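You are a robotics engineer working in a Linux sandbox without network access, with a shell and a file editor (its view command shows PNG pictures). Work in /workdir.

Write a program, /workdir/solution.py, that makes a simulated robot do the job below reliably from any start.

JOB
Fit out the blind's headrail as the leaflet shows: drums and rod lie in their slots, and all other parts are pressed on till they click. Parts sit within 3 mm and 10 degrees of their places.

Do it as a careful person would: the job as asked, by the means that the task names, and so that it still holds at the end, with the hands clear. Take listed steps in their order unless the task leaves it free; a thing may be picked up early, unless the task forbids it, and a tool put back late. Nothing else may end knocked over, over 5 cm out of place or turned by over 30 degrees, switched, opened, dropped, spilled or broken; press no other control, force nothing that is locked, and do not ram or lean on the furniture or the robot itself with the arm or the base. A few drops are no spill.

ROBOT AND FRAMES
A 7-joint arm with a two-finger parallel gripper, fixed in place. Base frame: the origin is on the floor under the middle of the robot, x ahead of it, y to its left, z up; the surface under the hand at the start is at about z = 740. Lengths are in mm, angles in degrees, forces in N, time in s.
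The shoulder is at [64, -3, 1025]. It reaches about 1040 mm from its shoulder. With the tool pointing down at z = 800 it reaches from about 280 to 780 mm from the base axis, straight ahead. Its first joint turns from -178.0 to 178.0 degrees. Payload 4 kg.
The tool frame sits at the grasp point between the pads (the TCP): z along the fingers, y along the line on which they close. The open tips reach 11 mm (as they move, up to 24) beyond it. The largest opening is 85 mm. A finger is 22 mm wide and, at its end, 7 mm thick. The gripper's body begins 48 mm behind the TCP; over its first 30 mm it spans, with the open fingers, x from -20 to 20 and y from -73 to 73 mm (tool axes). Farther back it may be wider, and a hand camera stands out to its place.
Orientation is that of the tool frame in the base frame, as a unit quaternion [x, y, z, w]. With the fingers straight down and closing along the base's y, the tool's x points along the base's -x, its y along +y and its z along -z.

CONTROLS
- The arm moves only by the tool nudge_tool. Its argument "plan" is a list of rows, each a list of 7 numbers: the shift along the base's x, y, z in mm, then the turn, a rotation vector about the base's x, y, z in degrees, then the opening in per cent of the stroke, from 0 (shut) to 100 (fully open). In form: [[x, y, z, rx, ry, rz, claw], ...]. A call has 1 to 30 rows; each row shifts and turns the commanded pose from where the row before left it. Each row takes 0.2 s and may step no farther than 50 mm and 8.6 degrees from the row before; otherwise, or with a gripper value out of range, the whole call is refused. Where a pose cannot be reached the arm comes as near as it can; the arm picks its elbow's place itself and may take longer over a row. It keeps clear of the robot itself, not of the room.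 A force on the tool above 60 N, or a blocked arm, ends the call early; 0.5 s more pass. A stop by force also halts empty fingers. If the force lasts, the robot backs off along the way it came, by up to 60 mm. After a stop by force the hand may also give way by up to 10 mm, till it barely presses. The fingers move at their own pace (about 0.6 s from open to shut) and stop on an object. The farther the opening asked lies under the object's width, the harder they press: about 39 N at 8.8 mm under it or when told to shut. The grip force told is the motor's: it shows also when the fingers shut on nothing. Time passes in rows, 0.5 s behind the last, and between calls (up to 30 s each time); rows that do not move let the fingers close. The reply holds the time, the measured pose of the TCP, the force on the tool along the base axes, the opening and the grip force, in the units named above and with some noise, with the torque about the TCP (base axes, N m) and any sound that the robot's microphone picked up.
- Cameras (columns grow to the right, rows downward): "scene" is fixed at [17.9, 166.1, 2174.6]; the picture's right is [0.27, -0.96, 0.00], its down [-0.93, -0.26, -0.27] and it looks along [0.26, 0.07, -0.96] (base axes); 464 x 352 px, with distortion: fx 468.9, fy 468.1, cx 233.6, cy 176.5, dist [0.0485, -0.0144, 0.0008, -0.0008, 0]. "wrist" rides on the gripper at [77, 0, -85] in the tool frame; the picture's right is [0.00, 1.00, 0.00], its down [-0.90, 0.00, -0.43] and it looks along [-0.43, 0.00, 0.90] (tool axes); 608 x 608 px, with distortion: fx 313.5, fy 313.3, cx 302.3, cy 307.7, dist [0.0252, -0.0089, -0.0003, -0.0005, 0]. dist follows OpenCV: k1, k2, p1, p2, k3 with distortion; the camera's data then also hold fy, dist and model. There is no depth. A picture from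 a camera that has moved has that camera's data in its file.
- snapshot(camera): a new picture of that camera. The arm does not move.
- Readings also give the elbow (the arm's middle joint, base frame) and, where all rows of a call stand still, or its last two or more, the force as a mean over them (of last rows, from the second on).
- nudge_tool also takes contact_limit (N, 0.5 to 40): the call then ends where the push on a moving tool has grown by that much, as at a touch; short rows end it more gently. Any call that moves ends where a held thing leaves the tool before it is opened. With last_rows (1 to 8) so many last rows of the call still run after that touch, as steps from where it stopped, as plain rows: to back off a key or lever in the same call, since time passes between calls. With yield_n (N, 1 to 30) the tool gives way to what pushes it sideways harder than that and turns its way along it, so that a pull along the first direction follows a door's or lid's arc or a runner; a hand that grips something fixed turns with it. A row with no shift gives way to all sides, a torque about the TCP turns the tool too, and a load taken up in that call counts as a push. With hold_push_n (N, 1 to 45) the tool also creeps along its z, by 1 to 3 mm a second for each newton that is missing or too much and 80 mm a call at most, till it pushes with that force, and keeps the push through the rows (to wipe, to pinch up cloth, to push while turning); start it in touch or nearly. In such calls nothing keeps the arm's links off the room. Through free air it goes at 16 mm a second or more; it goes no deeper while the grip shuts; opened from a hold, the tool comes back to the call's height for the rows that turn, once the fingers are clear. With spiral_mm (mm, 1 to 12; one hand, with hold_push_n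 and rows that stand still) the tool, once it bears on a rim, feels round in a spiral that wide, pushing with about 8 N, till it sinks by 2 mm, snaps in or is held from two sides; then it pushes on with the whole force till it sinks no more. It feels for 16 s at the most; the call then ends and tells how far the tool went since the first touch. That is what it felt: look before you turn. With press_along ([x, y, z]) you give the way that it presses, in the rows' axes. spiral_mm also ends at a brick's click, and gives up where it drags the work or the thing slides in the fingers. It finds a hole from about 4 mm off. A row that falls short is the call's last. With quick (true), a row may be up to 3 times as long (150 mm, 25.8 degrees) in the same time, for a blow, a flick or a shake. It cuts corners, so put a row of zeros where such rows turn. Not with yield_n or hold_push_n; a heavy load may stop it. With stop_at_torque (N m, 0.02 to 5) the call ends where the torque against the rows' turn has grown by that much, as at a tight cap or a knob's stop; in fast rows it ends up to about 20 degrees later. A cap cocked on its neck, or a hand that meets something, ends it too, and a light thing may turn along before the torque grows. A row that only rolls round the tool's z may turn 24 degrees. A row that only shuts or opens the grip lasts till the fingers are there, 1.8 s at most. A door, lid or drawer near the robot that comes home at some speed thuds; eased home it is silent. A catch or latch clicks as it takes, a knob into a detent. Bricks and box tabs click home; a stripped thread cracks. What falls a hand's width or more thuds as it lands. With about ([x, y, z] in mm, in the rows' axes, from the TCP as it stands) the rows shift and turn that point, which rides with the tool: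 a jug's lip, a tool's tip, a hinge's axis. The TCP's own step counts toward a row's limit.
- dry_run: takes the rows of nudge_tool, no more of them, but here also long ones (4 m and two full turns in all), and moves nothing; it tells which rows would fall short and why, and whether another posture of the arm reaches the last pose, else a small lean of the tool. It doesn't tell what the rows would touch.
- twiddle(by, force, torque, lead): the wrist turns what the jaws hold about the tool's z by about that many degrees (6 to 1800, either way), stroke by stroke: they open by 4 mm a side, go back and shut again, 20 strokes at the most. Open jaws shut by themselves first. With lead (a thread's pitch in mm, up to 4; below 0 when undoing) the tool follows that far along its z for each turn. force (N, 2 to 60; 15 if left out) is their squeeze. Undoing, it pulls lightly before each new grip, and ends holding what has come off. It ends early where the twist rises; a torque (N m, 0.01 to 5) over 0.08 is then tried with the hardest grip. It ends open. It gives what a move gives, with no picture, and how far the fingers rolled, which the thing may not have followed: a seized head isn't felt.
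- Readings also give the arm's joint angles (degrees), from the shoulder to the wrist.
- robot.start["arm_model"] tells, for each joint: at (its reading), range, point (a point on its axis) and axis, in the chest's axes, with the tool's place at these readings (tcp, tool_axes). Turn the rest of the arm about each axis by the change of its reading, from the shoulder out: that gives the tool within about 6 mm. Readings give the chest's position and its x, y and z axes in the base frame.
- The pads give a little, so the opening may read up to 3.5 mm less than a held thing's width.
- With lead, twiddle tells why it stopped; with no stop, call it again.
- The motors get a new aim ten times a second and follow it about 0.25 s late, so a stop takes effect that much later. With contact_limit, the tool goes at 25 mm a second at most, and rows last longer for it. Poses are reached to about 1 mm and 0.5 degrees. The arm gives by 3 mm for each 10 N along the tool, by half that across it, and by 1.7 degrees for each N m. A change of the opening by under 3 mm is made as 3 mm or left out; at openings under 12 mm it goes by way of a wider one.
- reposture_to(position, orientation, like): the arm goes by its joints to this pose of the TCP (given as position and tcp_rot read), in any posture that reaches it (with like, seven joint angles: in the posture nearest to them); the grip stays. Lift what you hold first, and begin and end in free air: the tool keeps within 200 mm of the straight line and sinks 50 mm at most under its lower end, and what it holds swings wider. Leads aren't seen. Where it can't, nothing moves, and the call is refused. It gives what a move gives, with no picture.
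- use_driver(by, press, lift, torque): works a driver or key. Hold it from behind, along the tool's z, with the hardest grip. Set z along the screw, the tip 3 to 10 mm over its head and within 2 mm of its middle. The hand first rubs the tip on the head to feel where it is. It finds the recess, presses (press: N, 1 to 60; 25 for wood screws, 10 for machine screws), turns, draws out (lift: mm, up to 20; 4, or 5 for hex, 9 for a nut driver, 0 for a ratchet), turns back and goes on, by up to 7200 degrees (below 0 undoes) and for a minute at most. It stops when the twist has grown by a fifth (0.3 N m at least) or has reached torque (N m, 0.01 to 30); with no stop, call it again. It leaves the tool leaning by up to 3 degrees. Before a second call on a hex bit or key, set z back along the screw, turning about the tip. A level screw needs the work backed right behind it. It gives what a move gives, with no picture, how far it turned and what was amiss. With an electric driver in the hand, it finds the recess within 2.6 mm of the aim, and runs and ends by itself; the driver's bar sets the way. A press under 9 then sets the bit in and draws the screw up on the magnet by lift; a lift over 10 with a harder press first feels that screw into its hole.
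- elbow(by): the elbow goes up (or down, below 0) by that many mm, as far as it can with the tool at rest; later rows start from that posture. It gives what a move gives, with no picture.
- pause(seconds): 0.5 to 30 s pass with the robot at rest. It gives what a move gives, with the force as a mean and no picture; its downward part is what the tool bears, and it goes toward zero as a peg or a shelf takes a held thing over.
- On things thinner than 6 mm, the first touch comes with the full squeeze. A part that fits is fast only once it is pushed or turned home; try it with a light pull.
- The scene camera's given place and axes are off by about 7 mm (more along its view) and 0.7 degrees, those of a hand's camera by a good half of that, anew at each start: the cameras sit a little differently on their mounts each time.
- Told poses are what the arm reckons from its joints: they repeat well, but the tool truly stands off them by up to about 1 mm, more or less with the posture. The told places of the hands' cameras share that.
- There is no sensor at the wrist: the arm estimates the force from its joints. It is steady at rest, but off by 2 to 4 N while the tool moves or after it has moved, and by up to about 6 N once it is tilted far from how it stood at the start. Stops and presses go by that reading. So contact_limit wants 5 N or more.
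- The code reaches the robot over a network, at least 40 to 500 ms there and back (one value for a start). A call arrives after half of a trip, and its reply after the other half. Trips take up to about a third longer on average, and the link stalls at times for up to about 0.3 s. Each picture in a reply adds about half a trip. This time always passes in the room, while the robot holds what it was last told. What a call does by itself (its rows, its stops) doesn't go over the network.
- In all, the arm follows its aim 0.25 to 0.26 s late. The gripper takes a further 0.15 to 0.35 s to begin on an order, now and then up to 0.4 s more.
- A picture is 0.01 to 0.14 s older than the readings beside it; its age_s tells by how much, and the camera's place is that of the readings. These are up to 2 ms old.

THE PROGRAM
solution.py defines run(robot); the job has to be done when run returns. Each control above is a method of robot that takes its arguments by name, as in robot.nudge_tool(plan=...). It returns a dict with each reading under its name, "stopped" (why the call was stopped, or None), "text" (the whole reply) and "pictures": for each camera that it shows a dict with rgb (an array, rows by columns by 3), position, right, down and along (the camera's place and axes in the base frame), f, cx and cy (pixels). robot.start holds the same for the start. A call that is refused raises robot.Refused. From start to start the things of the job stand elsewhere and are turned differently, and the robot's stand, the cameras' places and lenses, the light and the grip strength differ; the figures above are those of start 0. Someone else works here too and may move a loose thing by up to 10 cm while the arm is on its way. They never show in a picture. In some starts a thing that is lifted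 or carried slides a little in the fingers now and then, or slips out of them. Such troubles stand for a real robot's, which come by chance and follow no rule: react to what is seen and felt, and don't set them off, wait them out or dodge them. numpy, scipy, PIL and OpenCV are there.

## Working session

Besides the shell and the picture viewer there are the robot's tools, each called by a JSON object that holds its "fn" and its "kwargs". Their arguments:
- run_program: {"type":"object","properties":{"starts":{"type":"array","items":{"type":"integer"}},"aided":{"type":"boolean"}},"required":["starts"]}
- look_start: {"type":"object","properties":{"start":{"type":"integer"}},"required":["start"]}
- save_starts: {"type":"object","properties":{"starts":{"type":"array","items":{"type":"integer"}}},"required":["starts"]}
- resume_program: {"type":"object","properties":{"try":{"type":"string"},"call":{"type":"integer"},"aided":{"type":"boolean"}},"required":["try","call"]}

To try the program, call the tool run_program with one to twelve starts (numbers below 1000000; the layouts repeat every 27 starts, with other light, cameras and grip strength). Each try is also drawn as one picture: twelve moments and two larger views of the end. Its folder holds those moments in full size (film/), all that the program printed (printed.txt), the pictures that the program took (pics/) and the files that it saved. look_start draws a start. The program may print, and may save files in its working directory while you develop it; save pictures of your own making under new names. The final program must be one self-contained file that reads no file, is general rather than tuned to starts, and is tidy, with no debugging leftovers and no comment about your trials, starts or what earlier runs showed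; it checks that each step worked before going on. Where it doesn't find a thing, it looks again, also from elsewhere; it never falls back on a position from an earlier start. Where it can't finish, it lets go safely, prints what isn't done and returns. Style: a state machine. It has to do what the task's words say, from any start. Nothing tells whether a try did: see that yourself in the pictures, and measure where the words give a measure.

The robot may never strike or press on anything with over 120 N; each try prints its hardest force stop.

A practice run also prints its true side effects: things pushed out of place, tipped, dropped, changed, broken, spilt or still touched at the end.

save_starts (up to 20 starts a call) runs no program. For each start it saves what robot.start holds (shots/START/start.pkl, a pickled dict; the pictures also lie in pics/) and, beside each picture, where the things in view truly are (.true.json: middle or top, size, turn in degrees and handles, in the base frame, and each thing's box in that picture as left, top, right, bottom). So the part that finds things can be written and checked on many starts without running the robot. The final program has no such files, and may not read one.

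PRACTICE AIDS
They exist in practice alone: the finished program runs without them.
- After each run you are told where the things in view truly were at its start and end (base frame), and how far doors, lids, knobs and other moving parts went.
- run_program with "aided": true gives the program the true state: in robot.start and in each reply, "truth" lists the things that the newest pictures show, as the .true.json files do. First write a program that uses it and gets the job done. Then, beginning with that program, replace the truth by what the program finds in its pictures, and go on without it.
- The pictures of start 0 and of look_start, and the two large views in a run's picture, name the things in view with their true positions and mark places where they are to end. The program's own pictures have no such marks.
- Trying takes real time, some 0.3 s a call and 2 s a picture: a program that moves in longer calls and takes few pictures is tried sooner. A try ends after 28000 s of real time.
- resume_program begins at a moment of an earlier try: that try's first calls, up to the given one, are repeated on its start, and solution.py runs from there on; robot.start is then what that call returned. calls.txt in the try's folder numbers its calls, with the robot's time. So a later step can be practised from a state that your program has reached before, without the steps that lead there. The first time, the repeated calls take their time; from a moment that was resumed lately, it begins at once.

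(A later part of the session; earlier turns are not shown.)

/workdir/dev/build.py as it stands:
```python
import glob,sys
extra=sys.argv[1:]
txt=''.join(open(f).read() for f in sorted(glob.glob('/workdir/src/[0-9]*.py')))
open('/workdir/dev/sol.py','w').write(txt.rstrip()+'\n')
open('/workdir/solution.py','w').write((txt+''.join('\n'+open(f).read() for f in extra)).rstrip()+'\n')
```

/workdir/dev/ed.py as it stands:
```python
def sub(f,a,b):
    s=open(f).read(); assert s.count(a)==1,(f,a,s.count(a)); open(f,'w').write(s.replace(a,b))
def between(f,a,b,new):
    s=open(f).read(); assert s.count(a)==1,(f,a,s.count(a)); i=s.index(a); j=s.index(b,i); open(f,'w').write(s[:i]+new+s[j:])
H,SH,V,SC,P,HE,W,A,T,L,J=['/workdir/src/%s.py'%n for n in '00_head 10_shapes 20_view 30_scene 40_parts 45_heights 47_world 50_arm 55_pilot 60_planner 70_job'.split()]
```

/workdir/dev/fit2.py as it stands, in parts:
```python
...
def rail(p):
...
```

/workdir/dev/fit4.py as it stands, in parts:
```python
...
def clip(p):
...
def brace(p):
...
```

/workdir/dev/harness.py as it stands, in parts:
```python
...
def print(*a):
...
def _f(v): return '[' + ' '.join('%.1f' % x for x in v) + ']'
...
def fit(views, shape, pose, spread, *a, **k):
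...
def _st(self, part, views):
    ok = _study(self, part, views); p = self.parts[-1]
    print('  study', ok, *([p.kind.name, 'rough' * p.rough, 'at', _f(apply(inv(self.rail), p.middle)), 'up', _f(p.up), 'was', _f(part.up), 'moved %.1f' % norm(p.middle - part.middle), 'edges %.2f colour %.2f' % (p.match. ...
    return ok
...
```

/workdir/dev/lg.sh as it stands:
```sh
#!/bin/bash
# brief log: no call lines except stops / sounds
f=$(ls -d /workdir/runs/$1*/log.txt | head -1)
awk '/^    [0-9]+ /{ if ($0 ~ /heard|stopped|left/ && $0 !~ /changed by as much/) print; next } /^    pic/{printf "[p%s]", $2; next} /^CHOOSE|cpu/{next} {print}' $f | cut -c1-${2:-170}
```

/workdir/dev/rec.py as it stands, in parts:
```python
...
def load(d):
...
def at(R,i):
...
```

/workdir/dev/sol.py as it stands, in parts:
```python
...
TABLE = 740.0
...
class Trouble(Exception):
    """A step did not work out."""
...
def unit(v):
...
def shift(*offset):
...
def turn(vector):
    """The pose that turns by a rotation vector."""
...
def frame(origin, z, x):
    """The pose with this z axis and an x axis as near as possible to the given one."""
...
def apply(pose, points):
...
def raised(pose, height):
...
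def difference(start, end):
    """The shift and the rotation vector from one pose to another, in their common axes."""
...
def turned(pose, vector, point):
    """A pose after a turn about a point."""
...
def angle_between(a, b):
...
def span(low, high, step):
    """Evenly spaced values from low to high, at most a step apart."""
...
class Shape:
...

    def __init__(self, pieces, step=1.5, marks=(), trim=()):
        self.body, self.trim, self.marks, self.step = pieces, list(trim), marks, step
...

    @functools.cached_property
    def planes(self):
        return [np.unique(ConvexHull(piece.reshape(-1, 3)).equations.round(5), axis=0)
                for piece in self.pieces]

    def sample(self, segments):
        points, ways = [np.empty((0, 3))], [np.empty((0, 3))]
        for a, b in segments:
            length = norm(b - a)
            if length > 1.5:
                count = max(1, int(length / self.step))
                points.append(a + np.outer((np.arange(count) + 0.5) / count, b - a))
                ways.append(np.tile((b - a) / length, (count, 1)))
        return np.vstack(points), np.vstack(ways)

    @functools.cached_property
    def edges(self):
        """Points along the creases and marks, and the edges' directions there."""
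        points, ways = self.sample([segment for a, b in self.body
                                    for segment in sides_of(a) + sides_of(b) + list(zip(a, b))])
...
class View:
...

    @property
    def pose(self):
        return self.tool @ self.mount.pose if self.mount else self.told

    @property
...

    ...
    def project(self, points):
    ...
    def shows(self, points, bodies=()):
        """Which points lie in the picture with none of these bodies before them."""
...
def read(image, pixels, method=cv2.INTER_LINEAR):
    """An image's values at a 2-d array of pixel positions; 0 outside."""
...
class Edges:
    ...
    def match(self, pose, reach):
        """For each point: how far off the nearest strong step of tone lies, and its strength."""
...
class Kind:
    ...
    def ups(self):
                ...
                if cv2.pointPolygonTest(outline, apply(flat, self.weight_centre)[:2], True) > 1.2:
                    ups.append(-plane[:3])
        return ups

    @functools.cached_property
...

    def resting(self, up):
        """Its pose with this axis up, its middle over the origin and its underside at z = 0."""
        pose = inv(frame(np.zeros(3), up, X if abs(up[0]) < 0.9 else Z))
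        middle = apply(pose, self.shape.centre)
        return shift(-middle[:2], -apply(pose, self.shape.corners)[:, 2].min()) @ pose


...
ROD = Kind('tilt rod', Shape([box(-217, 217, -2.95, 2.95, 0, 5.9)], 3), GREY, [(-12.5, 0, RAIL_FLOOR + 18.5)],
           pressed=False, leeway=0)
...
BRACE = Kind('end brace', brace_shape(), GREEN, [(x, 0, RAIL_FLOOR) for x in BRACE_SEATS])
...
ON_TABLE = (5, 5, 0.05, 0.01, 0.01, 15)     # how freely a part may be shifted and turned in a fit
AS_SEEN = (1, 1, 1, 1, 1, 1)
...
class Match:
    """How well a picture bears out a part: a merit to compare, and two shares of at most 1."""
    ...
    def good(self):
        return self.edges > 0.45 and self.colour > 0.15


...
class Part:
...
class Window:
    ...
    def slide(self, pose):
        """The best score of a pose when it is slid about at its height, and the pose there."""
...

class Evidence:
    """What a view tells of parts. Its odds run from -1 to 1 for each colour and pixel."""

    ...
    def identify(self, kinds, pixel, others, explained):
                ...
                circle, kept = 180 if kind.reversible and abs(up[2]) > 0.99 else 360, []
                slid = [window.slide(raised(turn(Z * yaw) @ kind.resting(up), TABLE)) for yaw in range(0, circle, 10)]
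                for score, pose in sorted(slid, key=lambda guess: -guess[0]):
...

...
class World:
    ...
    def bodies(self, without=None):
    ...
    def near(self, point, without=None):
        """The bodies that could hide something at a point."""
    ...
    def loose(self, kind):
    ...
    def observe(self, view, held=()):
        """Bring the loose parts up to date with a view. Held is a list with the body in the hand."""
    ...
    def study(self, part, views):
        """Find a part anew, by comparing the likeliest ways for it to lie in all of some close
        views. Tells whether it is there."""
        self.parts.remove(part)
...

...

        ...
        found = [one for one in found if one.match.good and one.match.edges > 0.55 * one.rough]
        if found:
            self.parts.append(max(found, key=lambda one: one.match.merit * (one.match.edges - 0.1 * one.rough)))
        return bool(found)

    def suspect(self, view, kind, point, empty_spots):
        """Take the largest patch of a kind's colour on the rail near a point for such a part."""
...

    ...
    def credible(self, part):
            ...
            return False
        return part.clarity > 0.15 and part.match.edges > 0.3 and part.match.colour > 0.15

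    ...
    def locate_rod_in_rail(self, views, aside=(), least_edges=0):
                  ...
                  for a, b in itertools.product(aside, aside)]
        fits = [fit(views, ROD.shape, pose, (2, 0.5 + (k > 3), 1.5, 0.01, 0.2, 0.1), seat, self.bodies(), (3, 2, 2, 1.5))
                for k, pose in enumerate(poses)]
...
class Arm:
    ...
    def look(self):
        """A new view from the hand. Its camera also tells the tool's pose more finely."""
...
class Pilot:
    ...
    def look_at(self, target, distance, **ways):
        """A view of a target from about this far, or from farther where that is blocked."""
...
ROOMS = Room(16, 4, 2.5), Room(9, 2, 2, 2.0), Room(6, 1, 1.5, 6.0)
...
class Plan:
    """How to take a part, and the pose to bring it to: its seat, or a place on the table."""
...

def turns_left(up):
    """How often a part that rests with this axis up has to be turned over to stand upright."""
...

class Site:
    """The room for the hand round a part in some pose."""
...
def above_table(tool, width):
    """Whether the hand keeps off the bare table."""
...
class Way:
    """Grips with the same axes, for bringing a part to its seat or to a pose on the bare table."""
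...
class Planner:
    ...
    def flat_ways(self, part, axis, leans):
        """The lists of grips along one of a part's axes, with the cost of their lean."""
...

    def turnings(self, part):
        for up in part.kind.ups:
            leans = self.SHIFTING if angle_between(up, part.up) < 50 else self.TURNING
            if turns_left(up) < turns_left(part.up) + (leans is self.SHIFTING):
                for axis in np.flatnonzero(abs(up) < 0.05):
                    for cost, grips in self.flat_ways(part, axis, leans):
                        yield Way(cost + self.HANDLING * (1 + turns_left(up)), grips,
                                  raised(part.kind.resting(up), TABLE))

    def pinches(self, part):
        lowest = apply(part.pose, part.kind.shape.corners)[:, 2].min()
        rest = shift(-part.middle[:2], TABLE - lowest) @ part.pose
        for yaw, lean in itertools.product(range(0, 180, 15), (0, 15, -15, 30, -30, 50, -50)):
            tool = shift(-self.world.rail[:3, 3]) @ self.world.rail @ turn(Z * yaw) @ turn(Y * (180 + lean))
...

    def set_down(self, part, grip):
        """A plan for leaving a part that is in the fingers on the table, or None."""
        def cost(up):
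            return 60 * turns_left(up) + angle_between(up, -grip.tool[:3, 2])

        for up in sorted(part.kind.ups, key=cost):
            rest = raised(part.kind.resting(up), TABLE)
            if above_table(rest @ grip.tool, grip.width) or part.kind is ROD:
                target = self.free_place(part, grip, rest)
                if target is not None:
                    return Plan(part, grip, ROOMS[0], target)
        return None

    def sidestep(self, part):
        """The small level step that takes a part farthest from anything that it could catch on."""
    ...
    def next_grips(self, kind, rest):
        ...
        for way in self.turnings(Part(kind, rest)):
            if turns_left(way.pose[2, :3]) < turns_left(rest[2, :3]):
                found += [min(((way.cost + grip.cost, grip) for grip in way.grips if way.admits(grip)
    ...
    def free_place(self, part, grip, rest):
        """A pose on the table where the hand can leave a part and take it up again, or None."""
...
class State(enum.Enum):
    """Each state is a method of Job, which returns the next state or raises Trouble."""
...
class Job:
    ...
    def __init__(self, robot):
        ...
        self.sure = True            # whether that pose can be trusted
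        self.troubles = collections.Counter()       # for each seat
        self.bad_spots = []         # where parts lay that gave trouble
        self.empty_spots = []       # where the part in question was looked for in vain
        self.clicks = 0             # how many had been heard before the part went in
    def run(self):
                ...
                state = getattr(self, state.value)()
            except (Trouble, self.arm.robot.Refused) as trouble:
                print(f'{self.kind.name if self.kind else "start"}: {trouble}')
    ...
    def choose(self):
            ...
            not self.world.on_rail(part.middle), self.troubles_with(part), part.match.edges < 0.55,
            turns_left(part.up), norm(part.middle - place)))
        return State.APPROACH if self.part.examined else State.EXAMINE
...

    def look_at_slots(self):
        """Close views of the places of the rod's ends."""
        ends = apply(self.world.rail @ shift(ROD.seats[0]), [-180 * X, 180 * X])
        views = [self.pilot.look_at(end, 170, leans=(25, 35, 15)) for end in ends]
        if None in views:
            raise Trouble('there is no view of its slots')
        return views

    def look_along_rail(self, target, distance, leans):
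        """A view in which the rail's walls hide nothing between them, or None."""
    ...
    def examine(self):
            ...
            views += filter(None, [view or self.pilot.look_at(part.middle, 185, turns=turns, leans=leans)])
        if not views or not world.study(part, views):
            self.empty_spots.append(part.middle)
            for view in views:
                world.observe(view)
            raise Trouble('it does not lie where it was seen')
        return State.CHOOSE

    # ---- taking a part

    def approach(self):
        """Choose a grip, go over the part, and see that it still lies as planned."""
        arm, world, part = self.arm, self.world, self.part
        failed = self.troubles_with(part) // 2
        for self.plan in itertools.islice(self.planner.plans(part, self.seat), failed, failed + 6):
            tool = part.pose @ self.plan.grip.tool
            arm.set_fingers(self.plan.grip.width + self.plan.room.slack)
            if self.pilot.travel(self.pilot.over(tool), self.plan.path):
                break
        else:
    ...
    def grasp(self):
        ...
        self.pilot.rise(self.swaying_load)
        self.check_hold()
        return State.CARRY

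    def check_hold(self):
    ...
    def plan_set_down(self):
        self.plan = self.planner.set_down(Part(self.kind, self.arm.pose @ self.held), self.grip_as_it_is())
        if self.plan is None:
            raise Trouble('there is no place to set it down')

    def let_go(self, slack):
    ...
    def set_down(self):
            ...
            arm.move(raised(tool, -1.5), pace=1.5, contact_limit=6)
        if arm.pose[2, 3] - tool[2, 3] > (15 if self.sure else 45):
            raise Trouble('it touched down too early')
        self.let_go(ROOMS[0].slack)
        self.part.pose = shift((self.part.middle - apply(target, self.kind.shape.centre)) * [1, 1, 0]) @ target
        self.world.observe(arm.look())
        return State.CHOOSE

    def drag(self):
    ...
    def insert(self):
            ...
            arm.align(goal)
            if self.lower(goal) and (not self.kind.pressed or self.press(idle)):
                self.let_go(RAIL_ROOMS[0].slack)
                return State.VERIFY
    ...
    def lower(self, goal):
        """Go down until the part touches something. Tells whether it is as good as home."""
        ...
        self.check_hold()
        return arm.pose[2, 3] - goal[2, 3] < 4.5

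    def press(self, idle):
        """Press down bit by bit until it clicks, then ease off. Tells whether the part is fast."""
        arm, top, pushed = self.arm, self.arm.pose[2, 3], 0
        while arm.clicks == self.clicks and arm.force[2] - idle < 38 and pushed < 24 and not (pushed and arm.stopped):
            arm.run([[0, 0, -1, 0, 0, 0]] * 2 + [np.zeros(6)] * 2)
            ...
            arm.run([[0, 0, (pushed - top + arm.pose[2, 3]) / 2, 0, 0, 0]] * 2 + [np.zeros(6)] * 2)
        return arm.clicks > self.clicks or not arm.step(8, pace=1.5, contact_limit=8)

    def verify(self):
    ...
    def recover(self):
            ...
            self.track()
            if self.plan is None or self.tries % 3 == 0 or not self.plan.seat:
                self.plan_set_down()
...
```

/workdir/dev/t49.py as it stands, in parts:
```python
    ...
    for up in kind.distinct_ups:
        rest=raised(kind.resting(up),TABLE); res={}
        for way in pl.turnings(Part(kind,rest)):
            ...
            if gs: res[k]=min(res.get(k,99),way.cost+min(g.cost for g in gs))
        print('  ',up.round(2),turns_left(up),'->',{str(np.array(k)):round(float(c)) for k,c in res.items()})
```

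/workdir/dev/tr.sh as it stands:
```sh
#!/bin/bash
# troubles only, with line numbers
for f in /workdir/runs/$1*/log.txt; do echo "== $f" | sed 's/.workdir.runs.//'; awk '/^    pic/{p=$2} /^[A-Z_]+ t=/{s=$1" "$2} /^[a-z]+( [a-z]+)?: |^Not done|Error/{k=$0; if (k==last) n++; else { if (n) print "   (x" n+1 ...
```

```bash
cd /workdir && cp -r src src_v20 && cd dev && export OMP_NUM_THREADS=1 && cat > e1.py <<'E'
from ed import *
# how often a part has to be turned over
sub(P,'''    def resting(self, up):
''','''    @functools.cached_property
    def turn_counts(self):
        """For each way to rest: by how many turns about its own axes it can be stood upright."""
        ups = np.array(self.ups)
        neighbours = (ups @ ups.T > -0.1) & ((abs(ups) + abs(ups[:, None])).min(2) < 0.05)
        counts = np.where(ups[:, 2] > 0.99, 0, 9)
        for _ in range(3):
            counts = np.minimum(counts, np.where(neighbours, counts + 1, 9).min(1))
        return counts

    def turns_left(self, up):
        return self.turn_counts[np.argmax(self.ups @ up)]

    def grounded(self, pose):
        """A pose shifted up or down until the part touches the table."""
        return raised(pose, TABLE - apply(pose, self.shape.corners)[:, 2].min())

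    def resting(self, up):
''')
sub(P,'''        ups = np.array(self.ups)
''','''        ups = self.ups
''')
sub(P,'''                    ups.append(-plane[:3])
        return ups
''','''                    ups.append(-plane[:3])
        return np.array(ups)
''')
sub(P,'''        """Its pose with this axis up, its middle over the origin and its underside at z = 0."""
        pose = inv(frame(np.zeros(3), up, X if abs(up[0]) < 0.9 else Z))
        middle = apply(pose, self.shape.centre)
        return shift(-middle[:2], -apply(pose, self.shape.corners)[:, 2].min()) @ pose
''','''        """Its pose at the table's height with this axis up and its middle over the origin."""
        return self.grounded(inv(frame(self.shape.centre, up, X if abs(up[0]) < 0.9 else Z)))
''')
sub(P,'window.slide(raised(turn(Z * yaw) @ kind.resting(up), TABLE))','window.slide(turn(Z * yaw) @ kind.resting(up))')
sub(P,'''        return self.edges > 0.45 and self.colour > 0.15
''','''        """Clear edges make up for a colour that light from the table has tinged."""
        return self.edges > 0.45 and self.colour > 0.15 - 1.5 * max(self.edges - 0.5, 0)
''')
between(L,'def turns_left(up):','class Site:','')
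between(L,'    def turnings(self, part):','    def pinches','''    def turnings(self, part):
        kind = part.kind
        for up in kind.ups:
            leans = self.SHIFTING if angle_between(up, part.up) < 60 else self.TURNING
            if kind.turns_left(up) < kind.turns_left(part.up) + (leans is self.SHIFTING):
                for axis in np.flatnonzero(abs(up) < 0.05):
                    for cost, grips in self.flat_ways(part, axis, leans):
                        yield Way(cost + self.HANDLING * (1 + kind.turns_left(up)), grips, kind.resting(up))

''')
sub(L,'''        lowest = apply(part.pose, part.kind.shape.corners)[:, 2].min()
        rest = shift(-part.middle[:2], TABLE - lowest) @ part.pose
''','''        rest = part.kind.grounded(shift(-part.middle) @ part.pose)
''')
between(L,'    def set_down(self, part, grip):','    def sidestep','''    def set_down(self, part, grip):
        """A plan for leaving a part that is in the fingers on the table. Where they stand out
        beyond it, it is let go a little above."""
        kind = part.kind
        ups = sorted(kind.ups, key=lambda up: 60 * kind.turns_left(up) + angle_between(up, -grip.tool[:3, 2]))
        for height, up in itertools.product((0, 6, 15), ups):
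            rest = raised(kind.resting(up), height)
            if above_table(rest @ grip.tool, grip.width) or kind is ROD:
                target = self.free_place(part, grip, rest)
                if target is not None:
                    return Plan(part, grip, ROOMS[0], target)
        raise Trouble('there is no place to set it down')

''')
sub(L,'if turns_left(way.pose[2, :3]) < turns_left(rest[2, :3]):','if kind.turns_left(way.pose[2, :3]) < kind.turns_left(rest[2, :3]):')
sub(J,'            turns_left(part.up), norm','            part.kind.turns_left(part.up), norm')
sub(J,'''        if self.plan is None:
            raise Trouble('there is no place to set it down')
''','')
sub(J,'if self.plan is None or self.tries % 3 == 0 or not self.plan.seat:','if self.tries % 3 == 0 or not self.plan.seat or not self.sure:')
sub(J,'''        if arm.pose[2, 3] - tool[2, 3] > (15 if self.sure else 45):
''','''        self.check_hold()
        if arm.pose[2, 3] - tool[2, 3] > (15 if self.sure else 45):
''')
sub(J,'''        self.part.pose = shift((self.part.middle - apply(target, self.kind.shape.centre)) * [1, 1, 0]) @ target
        self.world.observe(arm.look())
        return State.CHOOSE
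''','''        place = shift(self.part.middle - apply(target, self.kind.shape.centre)) @ target
        self.part.pose = target if self.kind is ROD else self.kind.grounded(place)
        self.world.observe(arm.look())
        self.handlings[self.seat] += 1
        if self.handlings[self.seat] > 5:
            raise Trouble('it has been set down again and again')
        return State.CHOOSE
''')
sub(J,'''        self.troubles = collections.Counter()       # for each seat
''','''        self.troubles = collections.Counter()       # for each seat
        self.handlings = collections.Counter()      # how often a part was set down, for each seat
''')
# pressing
sub(J,'''            if self.lower(goal) and (not self.kind.pressed or self.press(idle)):
                self.let_go''','''            if self.lower(goal):
                if self.kind.pressed:
                    self.press(idle)
                self.let_go''')
sub(J,'return arm.pose[2, 3] - goal[2, 3] < 4.5','return arm.pose[2, 3] - goal[2, 3] < (4.5 if self.kind.pressed else 3.5)')
sub(J,'''"""Press down bit by bit until it clicks, then ease off. Tells whether the part is fast."""''','''"""Press down bit by bit until it clicks, then ease off. With no click, try it by a light pull."""''')
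sub(J,'arm.force[2] - idle < 38 and pushed < 24','arm.force[2] - idle < 30 and pushed < 20')
sub(J,'''        return arm.clicks > self.clicks or not arm.step(8, pace=1.5, contact_limit=8)
''','''        bottom = arm.pose[2, 3]
        if arm.clicks == self.clicks and (arm.step(8, pace=1.5, contact_limit=8) or arm.pose[2, 3] > bottom + 1.5):
            self.sure = False
            raise Trouble('it does not click')
''')
# the state machine always ends
between(J,'''            except (Trouble, self.arm.robot.Refused) as trouble:''','    @property\n    def tries','''            except (Trouble, self.arm.robot.Refused, ValueError) as trouble:
                print(f'{self.kind.name if self.kind else "start"}: {trouble}')
                state = self.after_trouble_in(state)

    def after_trouble_in(self, state):
        self.troubles[self.seat] += 1
        self.bad_spots += [self.part.middle] if self.part else []
        if state in (State.GIVE_UP, State.PARK):
            return State.PARK if state is State.GIVE_UP else State.DONE
        return State.RECOVER if self.tries < self.TROUBLES_PER_SEAT else State.GIVE_UP

''')
# the brace's chamfers
sub(P,'''class Evidence:
''','''def chamfers(view, brace, others):
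    """By how much each corner of a brace's face is cut off in a view, from 0.6 (sharp) to 2 mm."""
    middle = brace.pose @ shift(BRACE.shape.centre)
    face = 6.9 * np.sign(apply(inv(middle), view.eye)[0])
    a, b = np.meshgrid(*[span(-7, 3, 0.2)] * 2)
    cuts = []
    for y, z in ((-1, -1), (1, -1), (1, 1), (-1, 1)):
        points = apply(middle, np.dstack([np.full_like(a, face), y * (24.3 + a), z * (24.3 + b)]))
        tone = read(view.tone, view.project(points), cv2.INTER_CUBIC)
        step = norm(tone - tone[(a < -3) & (b < -3)].mean(0), axis=2)
        contrast = min(step[(a > 2) & (b < -3)].mean(), step[(b > 2) & (a < -3)].mean())
        patches = cv2.connectedComponents((step < contrast / 2).astype(np.uint8))[1]
        plate = patches == patches[10, 10]
        clear = contrast > 0.06 and view.shows(points[35, 35:36], [*others, *view.hand]).all()
        cuts.append(a[plate].max() + b[plate].max() - (a + b)[plate].max() if clear else 1.3)
    return np.clip(cuts, 0.6, 2)


class Evidence:
''')
sub(W,'''    def suspect(self, view, kind''','''    def orient_brace(self, brace, views):
        """A brace is nearly square. Its underside is the one between the two chamfers."""
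        others = self.near(brace.middle, brace)
        cuts = sum(chamfers(view, brace, others) for view in views)
        quarters = np.argmax(cuts + np.roll(cuts, -1) + [0.3, 0, 0, 0])
        if quarters:
            pose = turned(brace.pose, brace.pose[:3, 0] * 90 * quarters, brace.middle)
            brace.pose = (fit(views, BRACE.shape, pose, AS_SEEN, None, others) if brace.rough else
                          fit(views, BRACE.shape, BRACE.grounded(pose), ON_TABLE, None, others))[0]

    def suspect(self, view, kind''')
sub(W,'''views. Tells whether it is there."""''','''views. Returns it, or None if it is not there."""''')
sub(W,'''        if found:
            self.parts.append(max(found, key=lambda one: one.match.merit * (one.match.edges - 0.1 * one.rough)))
        return bool(found)
''','''        best = max(found, key=lambda one: one.match.merit * (one.match.edges - 0.1 * one.rough), default=None)
        self.parts += [best] if best else []
        return best
''')
sub(W,'return part.clarity > 0.15 and part.match.edges > 0.3 and part.match.colour > 0.15','return part.clarity > 0.15 and (part.match.good or part.match.edges > 0.3 and part.match.colour > 0.15)')
sub(J,'''        if not views or not world.study(part, views):
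''','''        found = views and world.study(part, views)
        if not found:
''')
sub(J,'''            raise Trouble('it does not lie where it was seen')
        return State.CHOOSE
''','''            raise Trouble('it does not lie where it was seen')
        if found.kind is BRACE:
            self.examine_chamfers(found, views)
        return State.CHOOSE

    def examine_chamfers(self, brace, views):
        face = brace.pose[:3, 0]
        views = [view for view in views if abs(unit(view.eye - brace.middle) @ face) > 0.55]
        if not views and abs(face[2]) < 0.9:
            way = unit(face * [1, 1, 0]) * np.sign(face @ brace.middle)
            views += filter(None, [self.pilot.look_at(brace.middle, 185, turns=(0, 180), leans=(45, -45, -35), way=way)])
        if views:
            self.world.orient_brace(brace, views)
''')
# the rod's slots
between(J,'    def look_at_slots(self):','    def look_along_rail','''    def look_at_slots(self):
        """Views of the places of the rod's ends, aslant across the rail so that its height shows."""
        ends = apply(self.world.rail @ shift(ROD.seats[0]), [-170 * X, 170 * X])
        views = [self.pilot.look_at(end, 200, leans=(40, 30, -25, 15), way=self.world.rail[:3, 1]) for end in ends]
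        if None in views:
            raise Trouble('there is no view of its slots')
        return views

''')
between(W,'        fits = [fit(views, ROD.shape, pose, (2, 0.5 + (k > 3)','ZZZZ','') if False else None
s=open(W).read(); i=s.index('        fits = [fit(views, ROD.shape, pose, (2, 0.5 + (k > 3)')
open(W,'w').write(s[:i]+'''        supports = [np.hstack([fit([view], ROD.shape, pose, (2, 1, 1, 0.01, 0.2, 0.1), seat, self.bodies(),
                                   (3, 2, 2, 1.5))[1] for view in views]).mean() for pose in poses]
        best = np.argmax(supports + 0.08 * (np.arange(len(poses)) == 0))
        if supports[best] >= least_edges:
            self.parts.append(Part(ROD, poses[best], Match(0, supports[best], 0), examined=True, rough=True)
                              if best else Part(ROD, seat, seat=ROD.seats[0]))
''')
E
python3 e1.py && sed -i 's/raised(kind.resting(up),TABLE)/kind.resting(up)/; s/turns_left(up)/kind.turns_left(up)/' t49.py && cd .. && grep -n "resting(" src/*.py && python3 dev/build.py dev/harness.py && cd dev && python3 t49.py | tail -22
```

```text
src/40_parts.py:33:                flat = self.resting(-plane[:3])
src/40_parts.py:61:    def resting(self, up):
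src/40_parts.py:380:                slid = [window.slide(turn(Z * yaw) @ kind.resting(up)) for yaw in range(0, circle, 10)]
src/60_planner.py:192:                        yield Way(cost + self.HANDLING * (1 + kind.turns_left(up)), grips, kind.resting(up))
src/60_planner.py:238:            rest = raised(kind.resting(up), height)
   [ 0.  0. -1.] 2 -> {'[1. 0. 0.]': 21, '[ 0.   0.7 -0.7]': 33, '[ 0.  0. -1.]': 31, '[0. 1. 0.]': 24, '[ 0.  -0.7 -0.7]': 33, '[ 0. -1.  0.]': 24, '[-1.  0.  0.]': 21}
   [-0.  1. -0.] 1 -> {'[0. 1. 0.]': 23, '[0.  0.7 0.7]': 24, '[0. 0. 1.]': 14}
   [0.   0.71 0.71] 1 -> {'[0. 1. 0.]': 24, '[0.  0.7 0.7]': 24, '[0. 0. 1.]': 14}
   [0. 0. 1.] 0 -> {'[0. 0. 1.]': 11}
drum clip
   [-0. -0.  1.] 0 -> {'[0. 0. 1.]': 11}
   [ 1. -0. -0.] 1 -> {'[0. 0. 1.]': 12, '[1. 0. 0.]': 21}
   [0. 1. 0.] 1 -> {'[0. 0. 1.]': 11, '[0. 1. 0.]': 21}
   [-0. -0. -1.] 2 -> {'[1. 0. 0.]': 21, '[0. 1. 0.]': 21, '[ 0.  0. -1.]': 31, '[ 0.   0.7 -0.7]': 31, '[-1.  0.  0.]': 21, '[ 0. -1.  0.]': 21, '[ 0.  -0.7 -0.7]': 31}
   [ 0.    0.73 -0.68] 2 -> {'[0. 1. 0.]': 21, '[ 0.  0. -1.]': 31, '[ 0.   0.7 -0.7]': 31}
end brace
   [1. 0. 0.] 1 -> {'[1. 0. 0.]': 21, '[0. 0. 1.]': 12}
   [-0. -1.  0.] 1 -> {'[ 0. -1.  0.]': 21, '[0. 0. 1.]': 11}
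   [ 0.  0. -1.] 2 -> {'[1. 0. 0.]': 23, '[ 0. -1.  0.]': 21, '[ 0.  0. -1.]': 30, '[-1.  0.  0.]': 23, '[0. 1. 0.]': 21}
   [0. 0. 1.] 0 -> {'[0. 0. 1.]': 11}
valance hook
   [-0. -0.  1.] 0 -> {'[0. 0. 1.]': 11}
   [-0.    0.82 -0.57] 3 -> {'[ 0.   0.8 -0.6]': 41, '[ 0.  0. -1.]': 31}
   [1. 0. 0.] 1 -> {'[0. 0. 1.]': 14, '[1. 0. 0.]': 23}
   [-1.  0.  0.] 1 -> {'[0. 0. 1.]': 14, '[-1.  0.  0.]': 23}
   [-0. -1. -0.] 1 -> {'[0. 0. 1.]': 14, '[ 0. -1.  0.]': 22}
   [-0. -0. -1.] 2 -> {'[1. 0. 0.]': 24, '[-1.  0.  0.]': 24, '[ 0. -1.  0.]': 23, '[ 0.  0. -1.]': 30}
```

```bash
cd /workdir/dev && export OMP_NUM_THREADS=1 && cat > t51.py <<'E'
from rec import *
D=pickle.load(open('/workdir/tmp/braces.pkl','rb'))
for name,i,R,pose,nxt in D:
    vs=[at(R,k)[1] for k in range(len(R['rec'])-1)]; w=at(R,len(R['rec'])-1)[2]
    b=min(w.loose(BRACE),key=lambda p:norm(p.pose-pose))
    vs=[v for v in vs if abs(unit(v.eye-b.middle)@pose[:3,0])>.55]
    if vs:
        c=sum(chamfers(v,b,w.near(b.middle,b)) for v in vs); s=np.sort(c+np.roll(c,-1))
        w.orient_brace(b,vs); d=difference(pose,b.pose)
        print(name[-3:],i,nxt[:1],'%.0f'%norm(d[3:]),'m%.1f'%((s[-1]-s[-2])/len(vs)),end=' | ')
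E
python3 t51.py; cat ../dev/harness.py | grep -n "_study" ; sed -i 's/ok = _study(self, part, views); p = self.parts\[-1\]/ok = _study(self, part, views); p = ok/; s/print(.  study., ok, /print("  study", bool(ok), /' harness.py; cat >> harness.py <<'E'
_ch = chamfers
def chamfers(*a):
    c = _ch(*a); print('  chamfers', _f(c)); return c
E
cd .. && python3 dev/build.py dev/harness.py
```

```text
rt0 126 [0] 0 m1.0 | rt0 135 [1] 0 m1.2 | rt2 100 [90] 0 m1.0 | rt2 104 [1] 0 m0.6 | rt2 113 [0] 0 m1.4 | 109 102 [0] 0 m1.0 | 109 111 [0] 0 m0.8 | 111 130 [0] 0 m1.2 | 111 139 [1] 0 m1.0 | 112 142 [90] 0 m0.8 | 112 146 [1] 0 m0.6 | 112 155 [0] 0 m1.2 | 113 114 [0] 0 m1.4 | 113 123 [1] 0 m1.0 | 115 105 [180] 180 m1.2 | 115 113 [0] 0 m0.9 | 116 93 [90] 0 m0.8 | 116 97 [0] 0 m0.8 | 116 106 [0] 0 m0.6 | 117 117 [0] 0 m1.0 | 117 127 [0] 0 m1.0 | 119 297 [90] 0 m0.9 | 119 302 [0] 0 m0.8 | 119 313 [0] 0 m1.0 | 119 323 [1] 0 m0.7 | 122 131 [0] 0 m0.9 | 122 142 [0] 0 m0.7 | 123 117 [0] 0 m1.4 | 123 128 [0] 0 m0.8 | 124 141 [179] 180 m0.9 | 125 159 [90] 0 m0.9 | 125 164 [0] 0 m1.1 | 125 175 [0] 0 m0.8 | 126 143 [0] 0 m0.9 | 126 154 [90] 0 m0.9 | 126 159 [0] 0 m1.1 | 127 137 [90] 0 m0.7 | 127 142 [0] 0 m0.9 | 127 153 [0] 0 m1.0 | 128 135 [4] 0 m0.8 | 128 146 [176] 180 m0.9 | 129 133 [0] 0 m1.1 | 129 144 [3] 0 m1.1 | 66:_study = World.study
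68:    ok = _study(self, part, views); p = self.parts[-1]
```

{"fn": "run_program", "kwargs": {"starts": [130,131,132,133,134,114], "aided": true}}

```text
start 130: the program ran to its end; ended at 2222 s after 1044 calls; force stops 0; side effects: none; picture: runs/023_start130/film.png
truly, at the start (base frame, mm): ladder drum middle [451.0, 145.0, 753.0], turned 128.0 degrees; ladder drum middle [378.0, 225.0, 753.0], turned 175.0 degrees; ladder drum middle [353.0, 346.0, 753.0], turned 160.0 degrees; tilt rod middle [518.0, 404.0, 759.0], turned -45.0 degrees; drum cradle middle [300.0, 287.0, 755.0], turned 61.0 degrees; drum cradle middle [134.0, 468.0, 755.0], turned -64.0 degrees; drum cradle middle [250.0, 434.0, 755.0], turned 32.0 degrees; tilt gear middle [187.0, 538.0, 755.0], turned -13.0 degrees; cord lock middle [745.0, 189.0, 756.0], turned -84.0 degrees; drum clip middle [268.0, 574.0, 752.0], turned -158.0 degrees; drum clip middle [309.0, 781.0, 752.0], turned -34.0 degrees; drum clip middle [99.0, 620.0, 752.0], turned 79.0 degrees; end brace middle [176.0, 358.0, 747.0], turned -148.0 degrees; end brace middle [76.0, 403.0, 747.0], turned -140.0 degrees; valance hook middle [701.0, 54.0, 750.0], turned 121.0 degrees; valance hook middle [529.0, -19.0, 750.0], turned -33.0 degrees
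truly, at the end (base frame, mm): ladder drum middle [552.0, 219.0, 780.0], turned 135.0 degrees; ladder drum middle [442.0, 329.0, 780.0], turned -45.0 degrees; ladder drum middle [332.0, 439.0, 780.0], turned -45.0 degrees; tilt rod middle [432.0, 339.0, 779.0], turned 135.0 degrees; drum cradle middle [332.0, 438.0, 773.0], turned -45.0 degrees; drum cradle middle [442.0, 329.0, 773.0], turned -45.0 degrees; drum cradle middle [552.0, 219.0, 773.0], turned -45.0 degrees; tilt gear middle [285.0, 486.0, 781.0], turned -45.0 degrees; cord lock middle [600.0, 170.0, 781.0], turned -45.0 degrees; drum clip middle [332.0, 439.0, 792.0], turned -45.0 degrees; drum clip middle [442.0, 329.0, 792.0], turned -45.0 degrees; drum clip middle [552.0, 219.0, 792.0], turned 135.0 degrees; end brace middle [252.0, 519.0, 782.0], turned -45.0 degrees; end brace middle [632.0, 139.0, 782.0], turned -45.0 degrees; valance hook middle [383.0, 340.0, 793.0], turned -45.0 degrees; valance hook middle [280.0, 443.0, 793.0], turned -45.0 degrees
left 0 troubles 3 cpu 299

start 131: the program ran to its end; ended at 1324 s after 440 calls; force stops 0; side effects: none; picture: runs/023_start131/film.png
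truly, at the start (base frame, mm): ladder drum middle [290.0, -78.0, 753.0], turned -6.0 degrees; ladder drum middle [552.0, -60.0, 753.0], turned 152.0 degrees; ladder drum middle [378.0, -244.0, 753.0], turned -39.0 degrees; tilt rod middle [602.0, -130.0, 759.0], turned -90.0 degrees; drum cradle middle [413.0, -91.0, 755.0], turned 120.0 degrees; drum cradle middle [444.0, 123.0, 755.0], turned -179.0 degrees; drum cradle middle [572.0, 239.0, 755.0], turned -13.0 degrees; tilt gear middle [364.0, 100.0, 755.0], turned -179.0 degrees; cord lock middle [373.0, -325.0, 756.0], turned 142.0 degrees; drum clip middle [702.0, 103.0, 752.0], turned 151.0 degrees; drum clip middle [737.0, 186.0, 752.0], turned 163.0 degrees; drum clip middle [608.0, 134.0, 752.0], turned -91.0 degrees; end brace middle [493.0, 238.0, 747.0], turned -46.0 degrees; end brace middle [318.0, 222.0, 747.0], turned 155.0 degrees; valance hook middle [428.0, -533.0, 750.0], turned 110.0 degrees; valance hook middle [457.0, -450.0, 750.0], turned -173.0 degrees
truly, at the end (base frame, mm): ladder drum middle [495.0, 26.0, 780.0], turned 90.0 degrees; ladder drum middle [552.0, -60.0, 753.0], turned 152.0 degrees; ladder drum middle [495.0, -129.0, 780.0], turned 90.0 degrees; tilt rod middle [602.0, -130.0, 759.0], turned -90.0 degrees; drum cradle middle [495.0, 25.0, 773.0], turned -90.0 degrees; drum cradle middle [495.0, -130.0, 773.0], turned 90.0 degrees; drum cradle middle [495.0, -285.0, 773.0], turned 90.0 degrees; tilt gear middle [495.0, 92.0, 781.0], turned -90.0 degrees; cord lock middle [495.0, -354.0, 781.0], turned -90.0 degrees; drum clip middle [702.0, 103.0, 752.0], turned 151.0 degrees; drum clip middle [737.0, 186.0, 752.0], turned 163.0 degrees; end brace middle [318.0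, 222.0, 747.0], turned 155.0 degrees; valance hook middle [428.0, -533.0, 750.0], turned 110.0 degrees; valance hook middle [457.0, -450.0, 750.0], turned -173.0 degrees; valance hook middle [543.0, -422.0, 750.0], turned 46.0 degrees; leaflet middle [822.0, -224.0, 873.0], turned -93.0 degrees
left 10 troubles 15 cpu 490

start 132: the program ran to its end; ended at 2009 s after 952 calls; force stops 0; side effects: none; picture: runs/023_start132/film.png
truly, at the start (base frame, mm): ladder drum middle [545.0, 144.0, 753.0], turned 176.0 degrees; ladder drum middle [276.0, 212.0, 753.0], turned 32.0 degrees; ladder drum middle [683.0, 104.0, 753.0], turned 140.0 degrees; tilt rod middle [482.0, 440.0, 759.0], turned -45.0 degrees; drum cradle middle [250.0, 285.0, 755.0], turned 164.0 degrees; drum cradle middle [219.0, 449.0, 755.0], turned -3.0 degrees; drum cradle middle [268.0, 632.0, 755.0], turned 131.0 degrees; tilt gear middle [73.0, 576.0, 755.0], turned 74.0 degrees; cord lock middle [716.0, 245.0, 756.0], turned 146.0 degrees; drum clip middle [263.0, 825.0, 752.0], turned -39.0 degrees; drum clip middle [127.0, 475.0, 752.0], turned 150.0 degrees; drum clip middle [297.0, 710.0, 752.0], turned -137.0 degrees; end brace middle [364.0, 261.0, 747.0], turned -71.0 degrees; end brace middle [281.0, 367.0, 747.0], turned -15.0 degrees; valance hook middle [431.0, 79.0, 750.0], turned 1.0 degrees; valance hook middle [651.0, 166.0, 750.0], turned 24.0 degrees
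truly, at the end (base frame, mm): ladder drum middle [517.0, 254.0, 780.0], turned -45.0 degrees; ladder drum middle [406.0, 365.0, 780.0], turned -45.0 degrees; tilt rod middle [397.0, 374.0, 779.0], turned 135.0 degrees; drum cradle middle [407.0, 364.0, 773.0], turned 135.0 degrees; drum cradle middle [297.0, 474.0, 773.0], turned -45.0 degrees; drum cradle middle [516.0, 255.0, 773.0], turned -45.0 degrees; tilt gear middle [250.0, 521.0, 781.0], turned -45.0 degrees; cord lock middle [565.0, 206.0, 781.0], turned -45.0 degrees; drum clip middle [517.0, 254.0, 792.0], turned -45.0 degrees; drum clip middle [297.0, 475.0, 792.0], turned -45.0 degrees; drum clip middle [406.0, 365.0, 792.0], turned -45.0 degrees; end brace middle [597.0, 174.0, 782.0], turned -45.0 degrees; end brace middle [216.0, 554.0, 782.0], turned -45.0 degrees; valance hook middle [245.0, 478.0, 793.0], turned -45.0 degrees; valance hook middle [348.0, 376.0, 793.0], turned -45.0 degrees; valance hook middle [521.0, 203.0, 793.0], turned -45.0 degrees
left 0 troubles 1 cpu 248

start 133: the program ran to its end; ended at 1855 s after 628 calls; force stops 0; side effects: none; picture: runs/023_start133/film.png
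truly, at the start (base frame, mm): ladder drum middle [365.0, -432.0, 753.0], turned 70.0 degrees; ladder drum middle [562.0, -468.0, 753.0], turned -33.0 degrees; ladder drum middle [545.0, -341.0, 753.0], turned 26.0 degrees; tilt rod middle [602.0, -80.0, 759.0], turned -90.0 degrees; drum cradle middle [655.0, 249.0, 755.0], turned 141.0 degrees; drum cradle middle [600.0, 367.0, 755.0], turned 114.0 degrees; drum cradle middle [299.0, 13.0, 755.0], turned 20.0 degrees; tilt gear middle [543.0, 242.0, 755.0], turned -126.0 degrees; cord lock middle [643.0, -563.0, 756.0], turned 72.0 degrees; drum clip middle [430.0, 232.0, 752.0], turned 96.0 degrees; drum clip middle [434.0, 145.0, 752.0], turned -33.0 degrees; end brace middle [412.0, -46.0, 747.0], turned 26.0 degrees; end brace middle [372.0, -217.0, 747.0], turned -19.0 degrees; valance hook middle [496.0, -513.0, 750.0], turned -147.0 degrees; valance hook middle [567.0, -400.0, 750.0], turned -5.0 degrees; valance hook middle [490.0, -420.0, 750.0], turned -167.0 degrees
truly, at the end (base frame, mm): ladder drum middle [365.0, -432.0, 753.0], turned 70.0 degrees; ladder drum middle [562.0, -468.0, 753.0], turned -33.0 degrees; ladder drum middle [545.0, -341.0, 753.0], turned 26.0 degrees; tilt rod middle [602.0, -80.0, 759.0], turned -90.0 degrees; drum cradle middle [495.0, -80.0, 773.0], turned -90.0 degrees; drum cradle middle [495.0, -235.0, 773.0], turned -90.0 degrees; drum cradle middle [495.0, 75.0, 773.0], turned -90.0 degrees; tilt gear middle [571.0, 271.0, 763.0], turned 160.0 degrees; cord lock middle [643.0, -563.0, 756.0], turned 72.0 degrees; drum clip middle [316.0, 188.0, 752.0], turned 173.0 degrees; drum clip middle [430.0, 232.0, 752.0], turned 96.0 degrees; drum clip middle [434.0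, 145.0, 752.0], turned -33.0 degrees; end brace middle [412.0, -46.0, 747.0], turned 26.0 degrees; end brace middle [372.0, -217.0, 747.0], turned -19.0 degrees; valance hook middle [496.0, -513.0, 750.0], turned -147.0 degrees; valance hook middle [567.0, -400.0, 750.0], turned -5.0 degrees
left 14 troubles 14 cpu 864

start 134: the program ran to its end; ended at 2247 s after 958 calls; force stops 0; side effects: none; picture: runs/023_start134/film.png
truly, at the start (base frame, mm): ladder drum middle [267.0, -211.0, 753.0], turned 52.0 degrees; ladder drum middle [442.0, -147.0, 753.0], turned 149.0 degrees; ladder drum middle [400.0, -291.0, 753.0], turned 1.0 degrees; tilt rod middle [602.0, -80.0, 759.0], turned -90.0 degrees; drum cradle middle [439.0, 203.0, 755.0], turned -52.0 degrees; drum cradle middle [490.0, 289.0, 755.0], turned 25.0 degrees; drum cradle middle [316.0, -85.0, 755.0], turned 67.0 degrees; tilt gear middle [360.0, 232.0, 755.0], turned -76.0 degrees; cord lock middle [526.0, -481.0, 756.0], turned -63.0 degrees; drum clip middle [663.0, 27.0, 752.0], turned -16.0 degrees; drum clip middle [312.0, 114.0, 752.0], turned -156.0 degrees; drum clip middle [748.0, 217.0, 752.0], turned 66.0 degrees; end brace middle [629.0, 216.0, 747.0], turned -127.0 degrees; end brace middle [338.0, -218.0, 747.0], turned -2.0 degrees; valance hook middle [419.0, -76.0, 750.0], turned 135.0 degrees; valance hook middle [652.0, -353.0, 750.0], turned 85.0 degrees
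truly, at the end (base frame, mm): ladder drum middle [495.0, -235.0, 780.0], turned -90.0 degrees; ladder drum middle [495.0, 75.0, 780.0], turned 90.0 degrees; ladder drum middle [496.0, -80.0, 780.0], turned -90.0 degrees; tilt rod middle [496.0, -68.0, 779.0], turned -90.0 degrees; drum cradle middle [495.0, 75.0, 773.0], turned 90.0 degrees; drum cradle middle [495.0, -235.0, 773.0], turned -90.0 degrees; drum cradle middle [495.0, -80.0, 773.0], turned 90.0 degrees; tilt gear middle [495.0, 142.0, 781.0], turned -90.0 degrees; cord lock middle [495.0, -304.0, 781.0], turned -90.0 degrees; drum clip middle [495.0, 75.0, 792.0], turned -90.0 degrees; drum clip middle [496.0, -80.0, 792.0], turned -90.0 degrees; drum clip middle [495.0, -235.0, 792.0], turned -90.0 degrees; end brace middle [495.0, 189.0, 782.0], turned 90.0 degrees; end brace middle [495.0, -349.0, 782.0], turned -90.0 degrees; valance hook middle [461.0, 115.0, 793.0], turned -90.0 degrees; valance hook middle [462.0, -30.0, 793.0], turned -90.0 degrees
left 0 troubles 1 cpu 319

start 114: the program ran to its end; ended at 2122 s after 975 calls; force stops 0; side effects: none; picture: runs/023_start114/film.png
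truly, at the start (base frame, mm): ladder drum middle [331.0, 224.0, 753.0], turned 156.0 degrees; ladder drum middle [349.0, 298.0, 753.0], turned 51.0 degrees; ladder drum middle [555.0, 6.0, 753.0], turned -134.0 degrees; tilt rod middle [482.0, 440.0, 759.0], turned -45.0 degrees; drum cradle middle [170.0, 601.0, 755.0], turned 138.0 degrees; drum cradle middle [269.0, 690.0, 755.0], turned -45.0 degrees; drum cradle middle [159.0, 378.0, 755.0], turned -154.0 degrees; tilt gear middle [-13.0, 539.0, 755.0], turned 79.0 degrees; cord lock middle [455.0, 87.0, 756.0], turned -145.0 degrees; drum clip middle [241.0, 388.0, 752.0], turned -113.0 degrees; drum clip middle [141.0, 739.0, 752.0], turned 34.0 degrees; drum clip middle [312.0, 534.0, 752.0], turned -3.0 degrees; end brace middle [439.0, 417.0, 747.0], turned 63.0 degrees; end brace middle [390.0, 164.0, 747.0], turned -43.0 degrees; valance hook middle [584.0, -40.0, 750.0], turned -174.0 degrees; valance hook middle [748.0, 274.0, 750.0], turned 5.0 degrees
truly, at the end (base frame, mm): ladder drum middle [406.0, 365.0, 780.0], turned -45.0 degrees; ladder drum middle [297.0, 474.0, 780.0], turned -45.0 degrees; ladder drum middle [515.0, 255.0, 780.0], turned 135.0 degrees; tilt rod middle [397.0, 374.0, 779.0], turned 135.0 degrees; drum cradle middle [407.0, 364.0, 773.0], turned -45.0 degrees; drum cradle middle [516.0, 255.0, 773.0], turned 135.0 degrees; drum cradle middle [297.0, 474.0, 773.0], turned 135.0 degrees; tilt gear middle [250.0, 521.0, 781.0], turned -45.0 degrees; cord lock middle [565.0, 206.0, 781.0], turned -44.0 degrees; drum clip middle [297.0, 474.0, 792.0], turned -45.0 degrees; drum clip middle [515.0, 255.0, 792.0], turned -45.0 degrees; drum clip middle [406.0, 365.0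, 792.0], turned -45.0 degrees; end brace middle [216.0, 554.0, 782.0], turned -45.0 degrees; end brace middle [597.0, 174.0, 782.0], turned -45.0 degrees; valance hook middle [348.0, 376.0, 793.0], turned -45.0 degrees; valance hook middle [245.0, 478.0, 793.0], turned -45.0 degrees
left 0 troubles 1 cpu 273
```

```bash
cd /workdir/dev; ./tr.sh 023; for s in 130 132 134 114; do grep -c "heard: snap" ../runs/023_start$s/log.txt; done; ./lg.sh 023_start131 | tail -75
```

```text
== 023_start114/log.txt
1090 p147 GRASP t=1609 valance hook: the fingers met something on their way down
== 023_start130/log.txt
236 p35 GRASP t=394 tilt gear: the fingers did not shut on it as planned
864 p119 GRASP t=1286 drum clip: it slipped out of the fingers
1063 p145 CARRY t=1578 end brace: it slipped out of the fingers
== 023_start131/log.txt
393 p55 DRAG t=601 ladder drum: the hand cannot get round it
   (x15)
735 p97 GIVE_UP t=1310 Not done: ladder drum, tilt rod, drum clip, drum clip, drum clip, end brace, end brace, valance hook, valance 
== 023_start132/log.txt
278 p41 APPROACH t=429 cord lock: it has moved
== 023_start133/log.txt
396 p56 SET_DOWN t=777 tilt gear: it has been set down again and again
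   (x14)
915 p123 GIVE_UP t=1844 Not done: tilt gear, cord lock, ladder drum, ladder drum, ladder drum, tilt rod, drum clip, drum clip, drum cl
== 023_start134/log.txt
1142 p155 GRASP t=1834 valance hook: the fingers did not shut on it as planned
13
13
13
13
DRAG t=869 ladder drum (155, 0, 26.2)
ladder drum: the hand cannot get round it
RECOVER t=891 ladder drum (155, 0, 26.2)
EXAMINE t=894 ladder drum (155, 0, 26.2)
[p78][p79]  study True ladder drum  at [-69.3 56.8 14.0] up [-0.0 0.0 1.0] was [-0.0 0.0 1.0] moved 1.0 edges 0.77 colour -0.01
APPROACH t=918 ladder drum (155, 0, 26.2)
  plan seat axis [1.0 0.0 0.0] lean 0>0 tip [0.0 -0.0 4.6] w38.0 slack 16 flat edges 0.77 path 12
DRAG t=918 ladder drum (155, 0, 26.2)
ladder drum: the hand cannot get round it
RECOVER t=939 ladder drum (155, 0, 26.2)
EXAMINE t=942 ladder drum (155, 0, 26.2)
[p80][p81]  study True ladder drum  at [-69.9 57.4 14.0] up [0.0 0.0 1.0] was [-0.0 0.0 1.0] moved 0.9 edges 0.75 colour -0.01
APPROACH t=972 ladder drum (155, 0, 26.2)
  plan seat axis [1.0 0.0 0.0] lean 0>0 tip [0.0 -0.0 4.6] w38.0 slack 16 flat edges 0.75 path 12
DRAG t=972 ladder drum (155, 0, 26.2)
ladder drum: the hand cannot get round it
RECOVER t=994 ladder drum (155, 0, 26.2)
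EXAMINE t=997 ladder drum (155, 0, 26.2)
[p82][p83]  study True ladder drum  at [-69.3 57.0 14.0] up [0.0 0.0 1.0] was [0.0 0.0 1.0] moved 0.8 edges 0.74 colour -0.01
APPROACH t=1017 ladder drum (155, 0, 26.2)
  plan seat axis [1.0 0.0 0.0] lean 0>0 tip [0.0 -0.0 4.6] w38.0 slack 16 flat edges 0.74 path 12
DRAG t=1017 ladder drum (155, 0, 26.2)
ladder drum: the hand cannot get round it
RECOVER t=1038 ladder drum (155, 0, 26.2)
EXAMINE t=1041 ladder drum (155, 0, 26.2)
[p84][p85]  study True ladder drum  at [-70.1 57.1 14.0] up [0.0 0.0 1.0] was [0.0 0.0 1.0] moved 0.8 edges 0.68 colour -0.01
APPROACH t=1056 ladder drum (155, 0, 26.2)
  plan seat axis [1.0 0.0 0.0] lean 0>0 tip [0.0 -0.0 4.6] w38.0 slack 16 flat edges 0.75 path 12
DRAG t=1056 ladder drum (155, 0, 26.2)
ladder drum: the hand cannot get round it
RECOVER t=1077 ladder drum (155, 0, 26.2)
EXAMINE t=1080 ladder drum (155, 0, 26.2)
[p86][p87]  study True ladder drum  at [-70.0 57.4 14.0] up [0.0 0.0 1.0] was [0.0 -0.0 1.0] moved 0.1 edges 0.75 colour -0.01
APPROACH t=1093 ladder drum (155, 0, 26.2)
  plan seat axis [1.0 0.0 0.0] lean 0>0 tip [0.0 -0.0 4.6] w38.0 slack 16 flat edges 0.75 path 12
DRAG t=1093 ladder drum (155, 0, 26.2)
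ladder drum: the hand cannot get round it
RECOVER t=1114 ladder drum (155, 0, 26.2)
EXAMINE t=1116 ladder drum (155, 0, 26.2)
[p88][p89]  study True ladder drum  at [-69.3 56.8 14.0] up [0.0 0.0 1.0] was [0.0 0.0 1.0] moved 1.0 edges 0.74 colour -0.01
APPROACH t=1136 ladder drum (155, 0, 26.2)
  plan seat axis [1.0 0.0 0.0] lean 0>0 tip [0.0 -0.0 4.6] w38.0 slack 16 flat edges 0.74 path 12
DRAG t=1136 ladder drum (155, 0, 26.2)
ladder drum: the hand cannot get round it
RECOVER t=1155 ladder drum (155, 0, 26.2)
EXAMINE t=1157 ladder drum (155, 0, 26.2)
[p90][p91]  study True ladder drum  at [-69.5 57.3 14.0] up [0.0 0.0 1.0] was [0.0 0.0 1.0] moved 0.6 edges 0.75 colour -0.01
APPROACH t=1178 ladder drum (155, 0, 26.2)
  plan seat axis [1.0 0.0 0.0] lean 0>0 tip [0.0 -0.0 4.6] w38.0 slack 16 flat edges 0.75 path 12
DRAG t=1178 ladder drum (155, 0, 26.2)
ladder drum: the hand cannot get round it
RECOVER t=1198 ladder drum (155, 0, 26.2)
EXAMINE t=1201 ladder drum (155, 0, 26.2)
[p92][p93]  study True ladder drum  at [-69.3 56.9 14.0] up [0.0 0.0 1.0] was [0.0 0.0 1.0] moved 0.4 edges 0.71 colour -0.01
APPROACH t=1211 ladder drum (155, 0, 26.2)
  plan seat axis [1.0 0.0 0.0] lean 0>0 tip [0.0 -0.0 4.6] w38.0 slack 16 flat edges 0.71 path 12
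DRAG t=1211 ladder drum (155, 0, 26.2)
ladder drum: the hand cannot get round it
RECOVER t=1232 ladder drum (155, 0, 26.2)
EXAMINE t=1235 ladder drum (155, 0, 26.2)
[p94][p95]  study True ladder drum  at [-70.2 57.5 14.0] up [0.0 0.0 1.0] was [0.0 0.0 1.0] moved 1.1 edges 0.67 colour -0.01
APPROACH t=1250 ladder drum (155, 0, 26.2)
  plan seat axis [1.0 0.0 0.0] lean 0>0 tip [0.0 -0.0 4.6] w38.0 slack 16 flat edges 0.68 path 12
DRAG t=1250 ladder drum (155, 0, 26.2)
ladder drum: the hand cannot get round it
RECOVER t=1272 ladder drum (155, 0, 26.2)
EXAMINE t=1275 ladder drum (155, 0, 26.2)
[p96][p97]  study True ladder drum  at [-69.6 57.0 14.0] up [0.0 0.0 1.0] was [0.0 0.0 1.0] moved 0.6 edges 0.73 colour -0.01
APPROACH t=1288 ladder drum (155, 0, 26.2)
  plan seat axis [1.0 0.0 0.0] lean 0>0 tip [0.0 -0.0 4.6] w38.0 slack 16 flat edges 0.73 path 12
DRAG t=1288 ladder drum (155, 0, 26.2)
ladder drum: the hand cannot get round it
GIVE_UP t=1310 ladder drum (155, 0, 26.2)
Not done: ladder drum, tilt rod, drum clip, drum clip, drum clip, end brace, end brace, valance hook, valance hook, valance hook
[p98][p99][p100]PARK t=1322 ladder drum (155, 0, 26.2)
```

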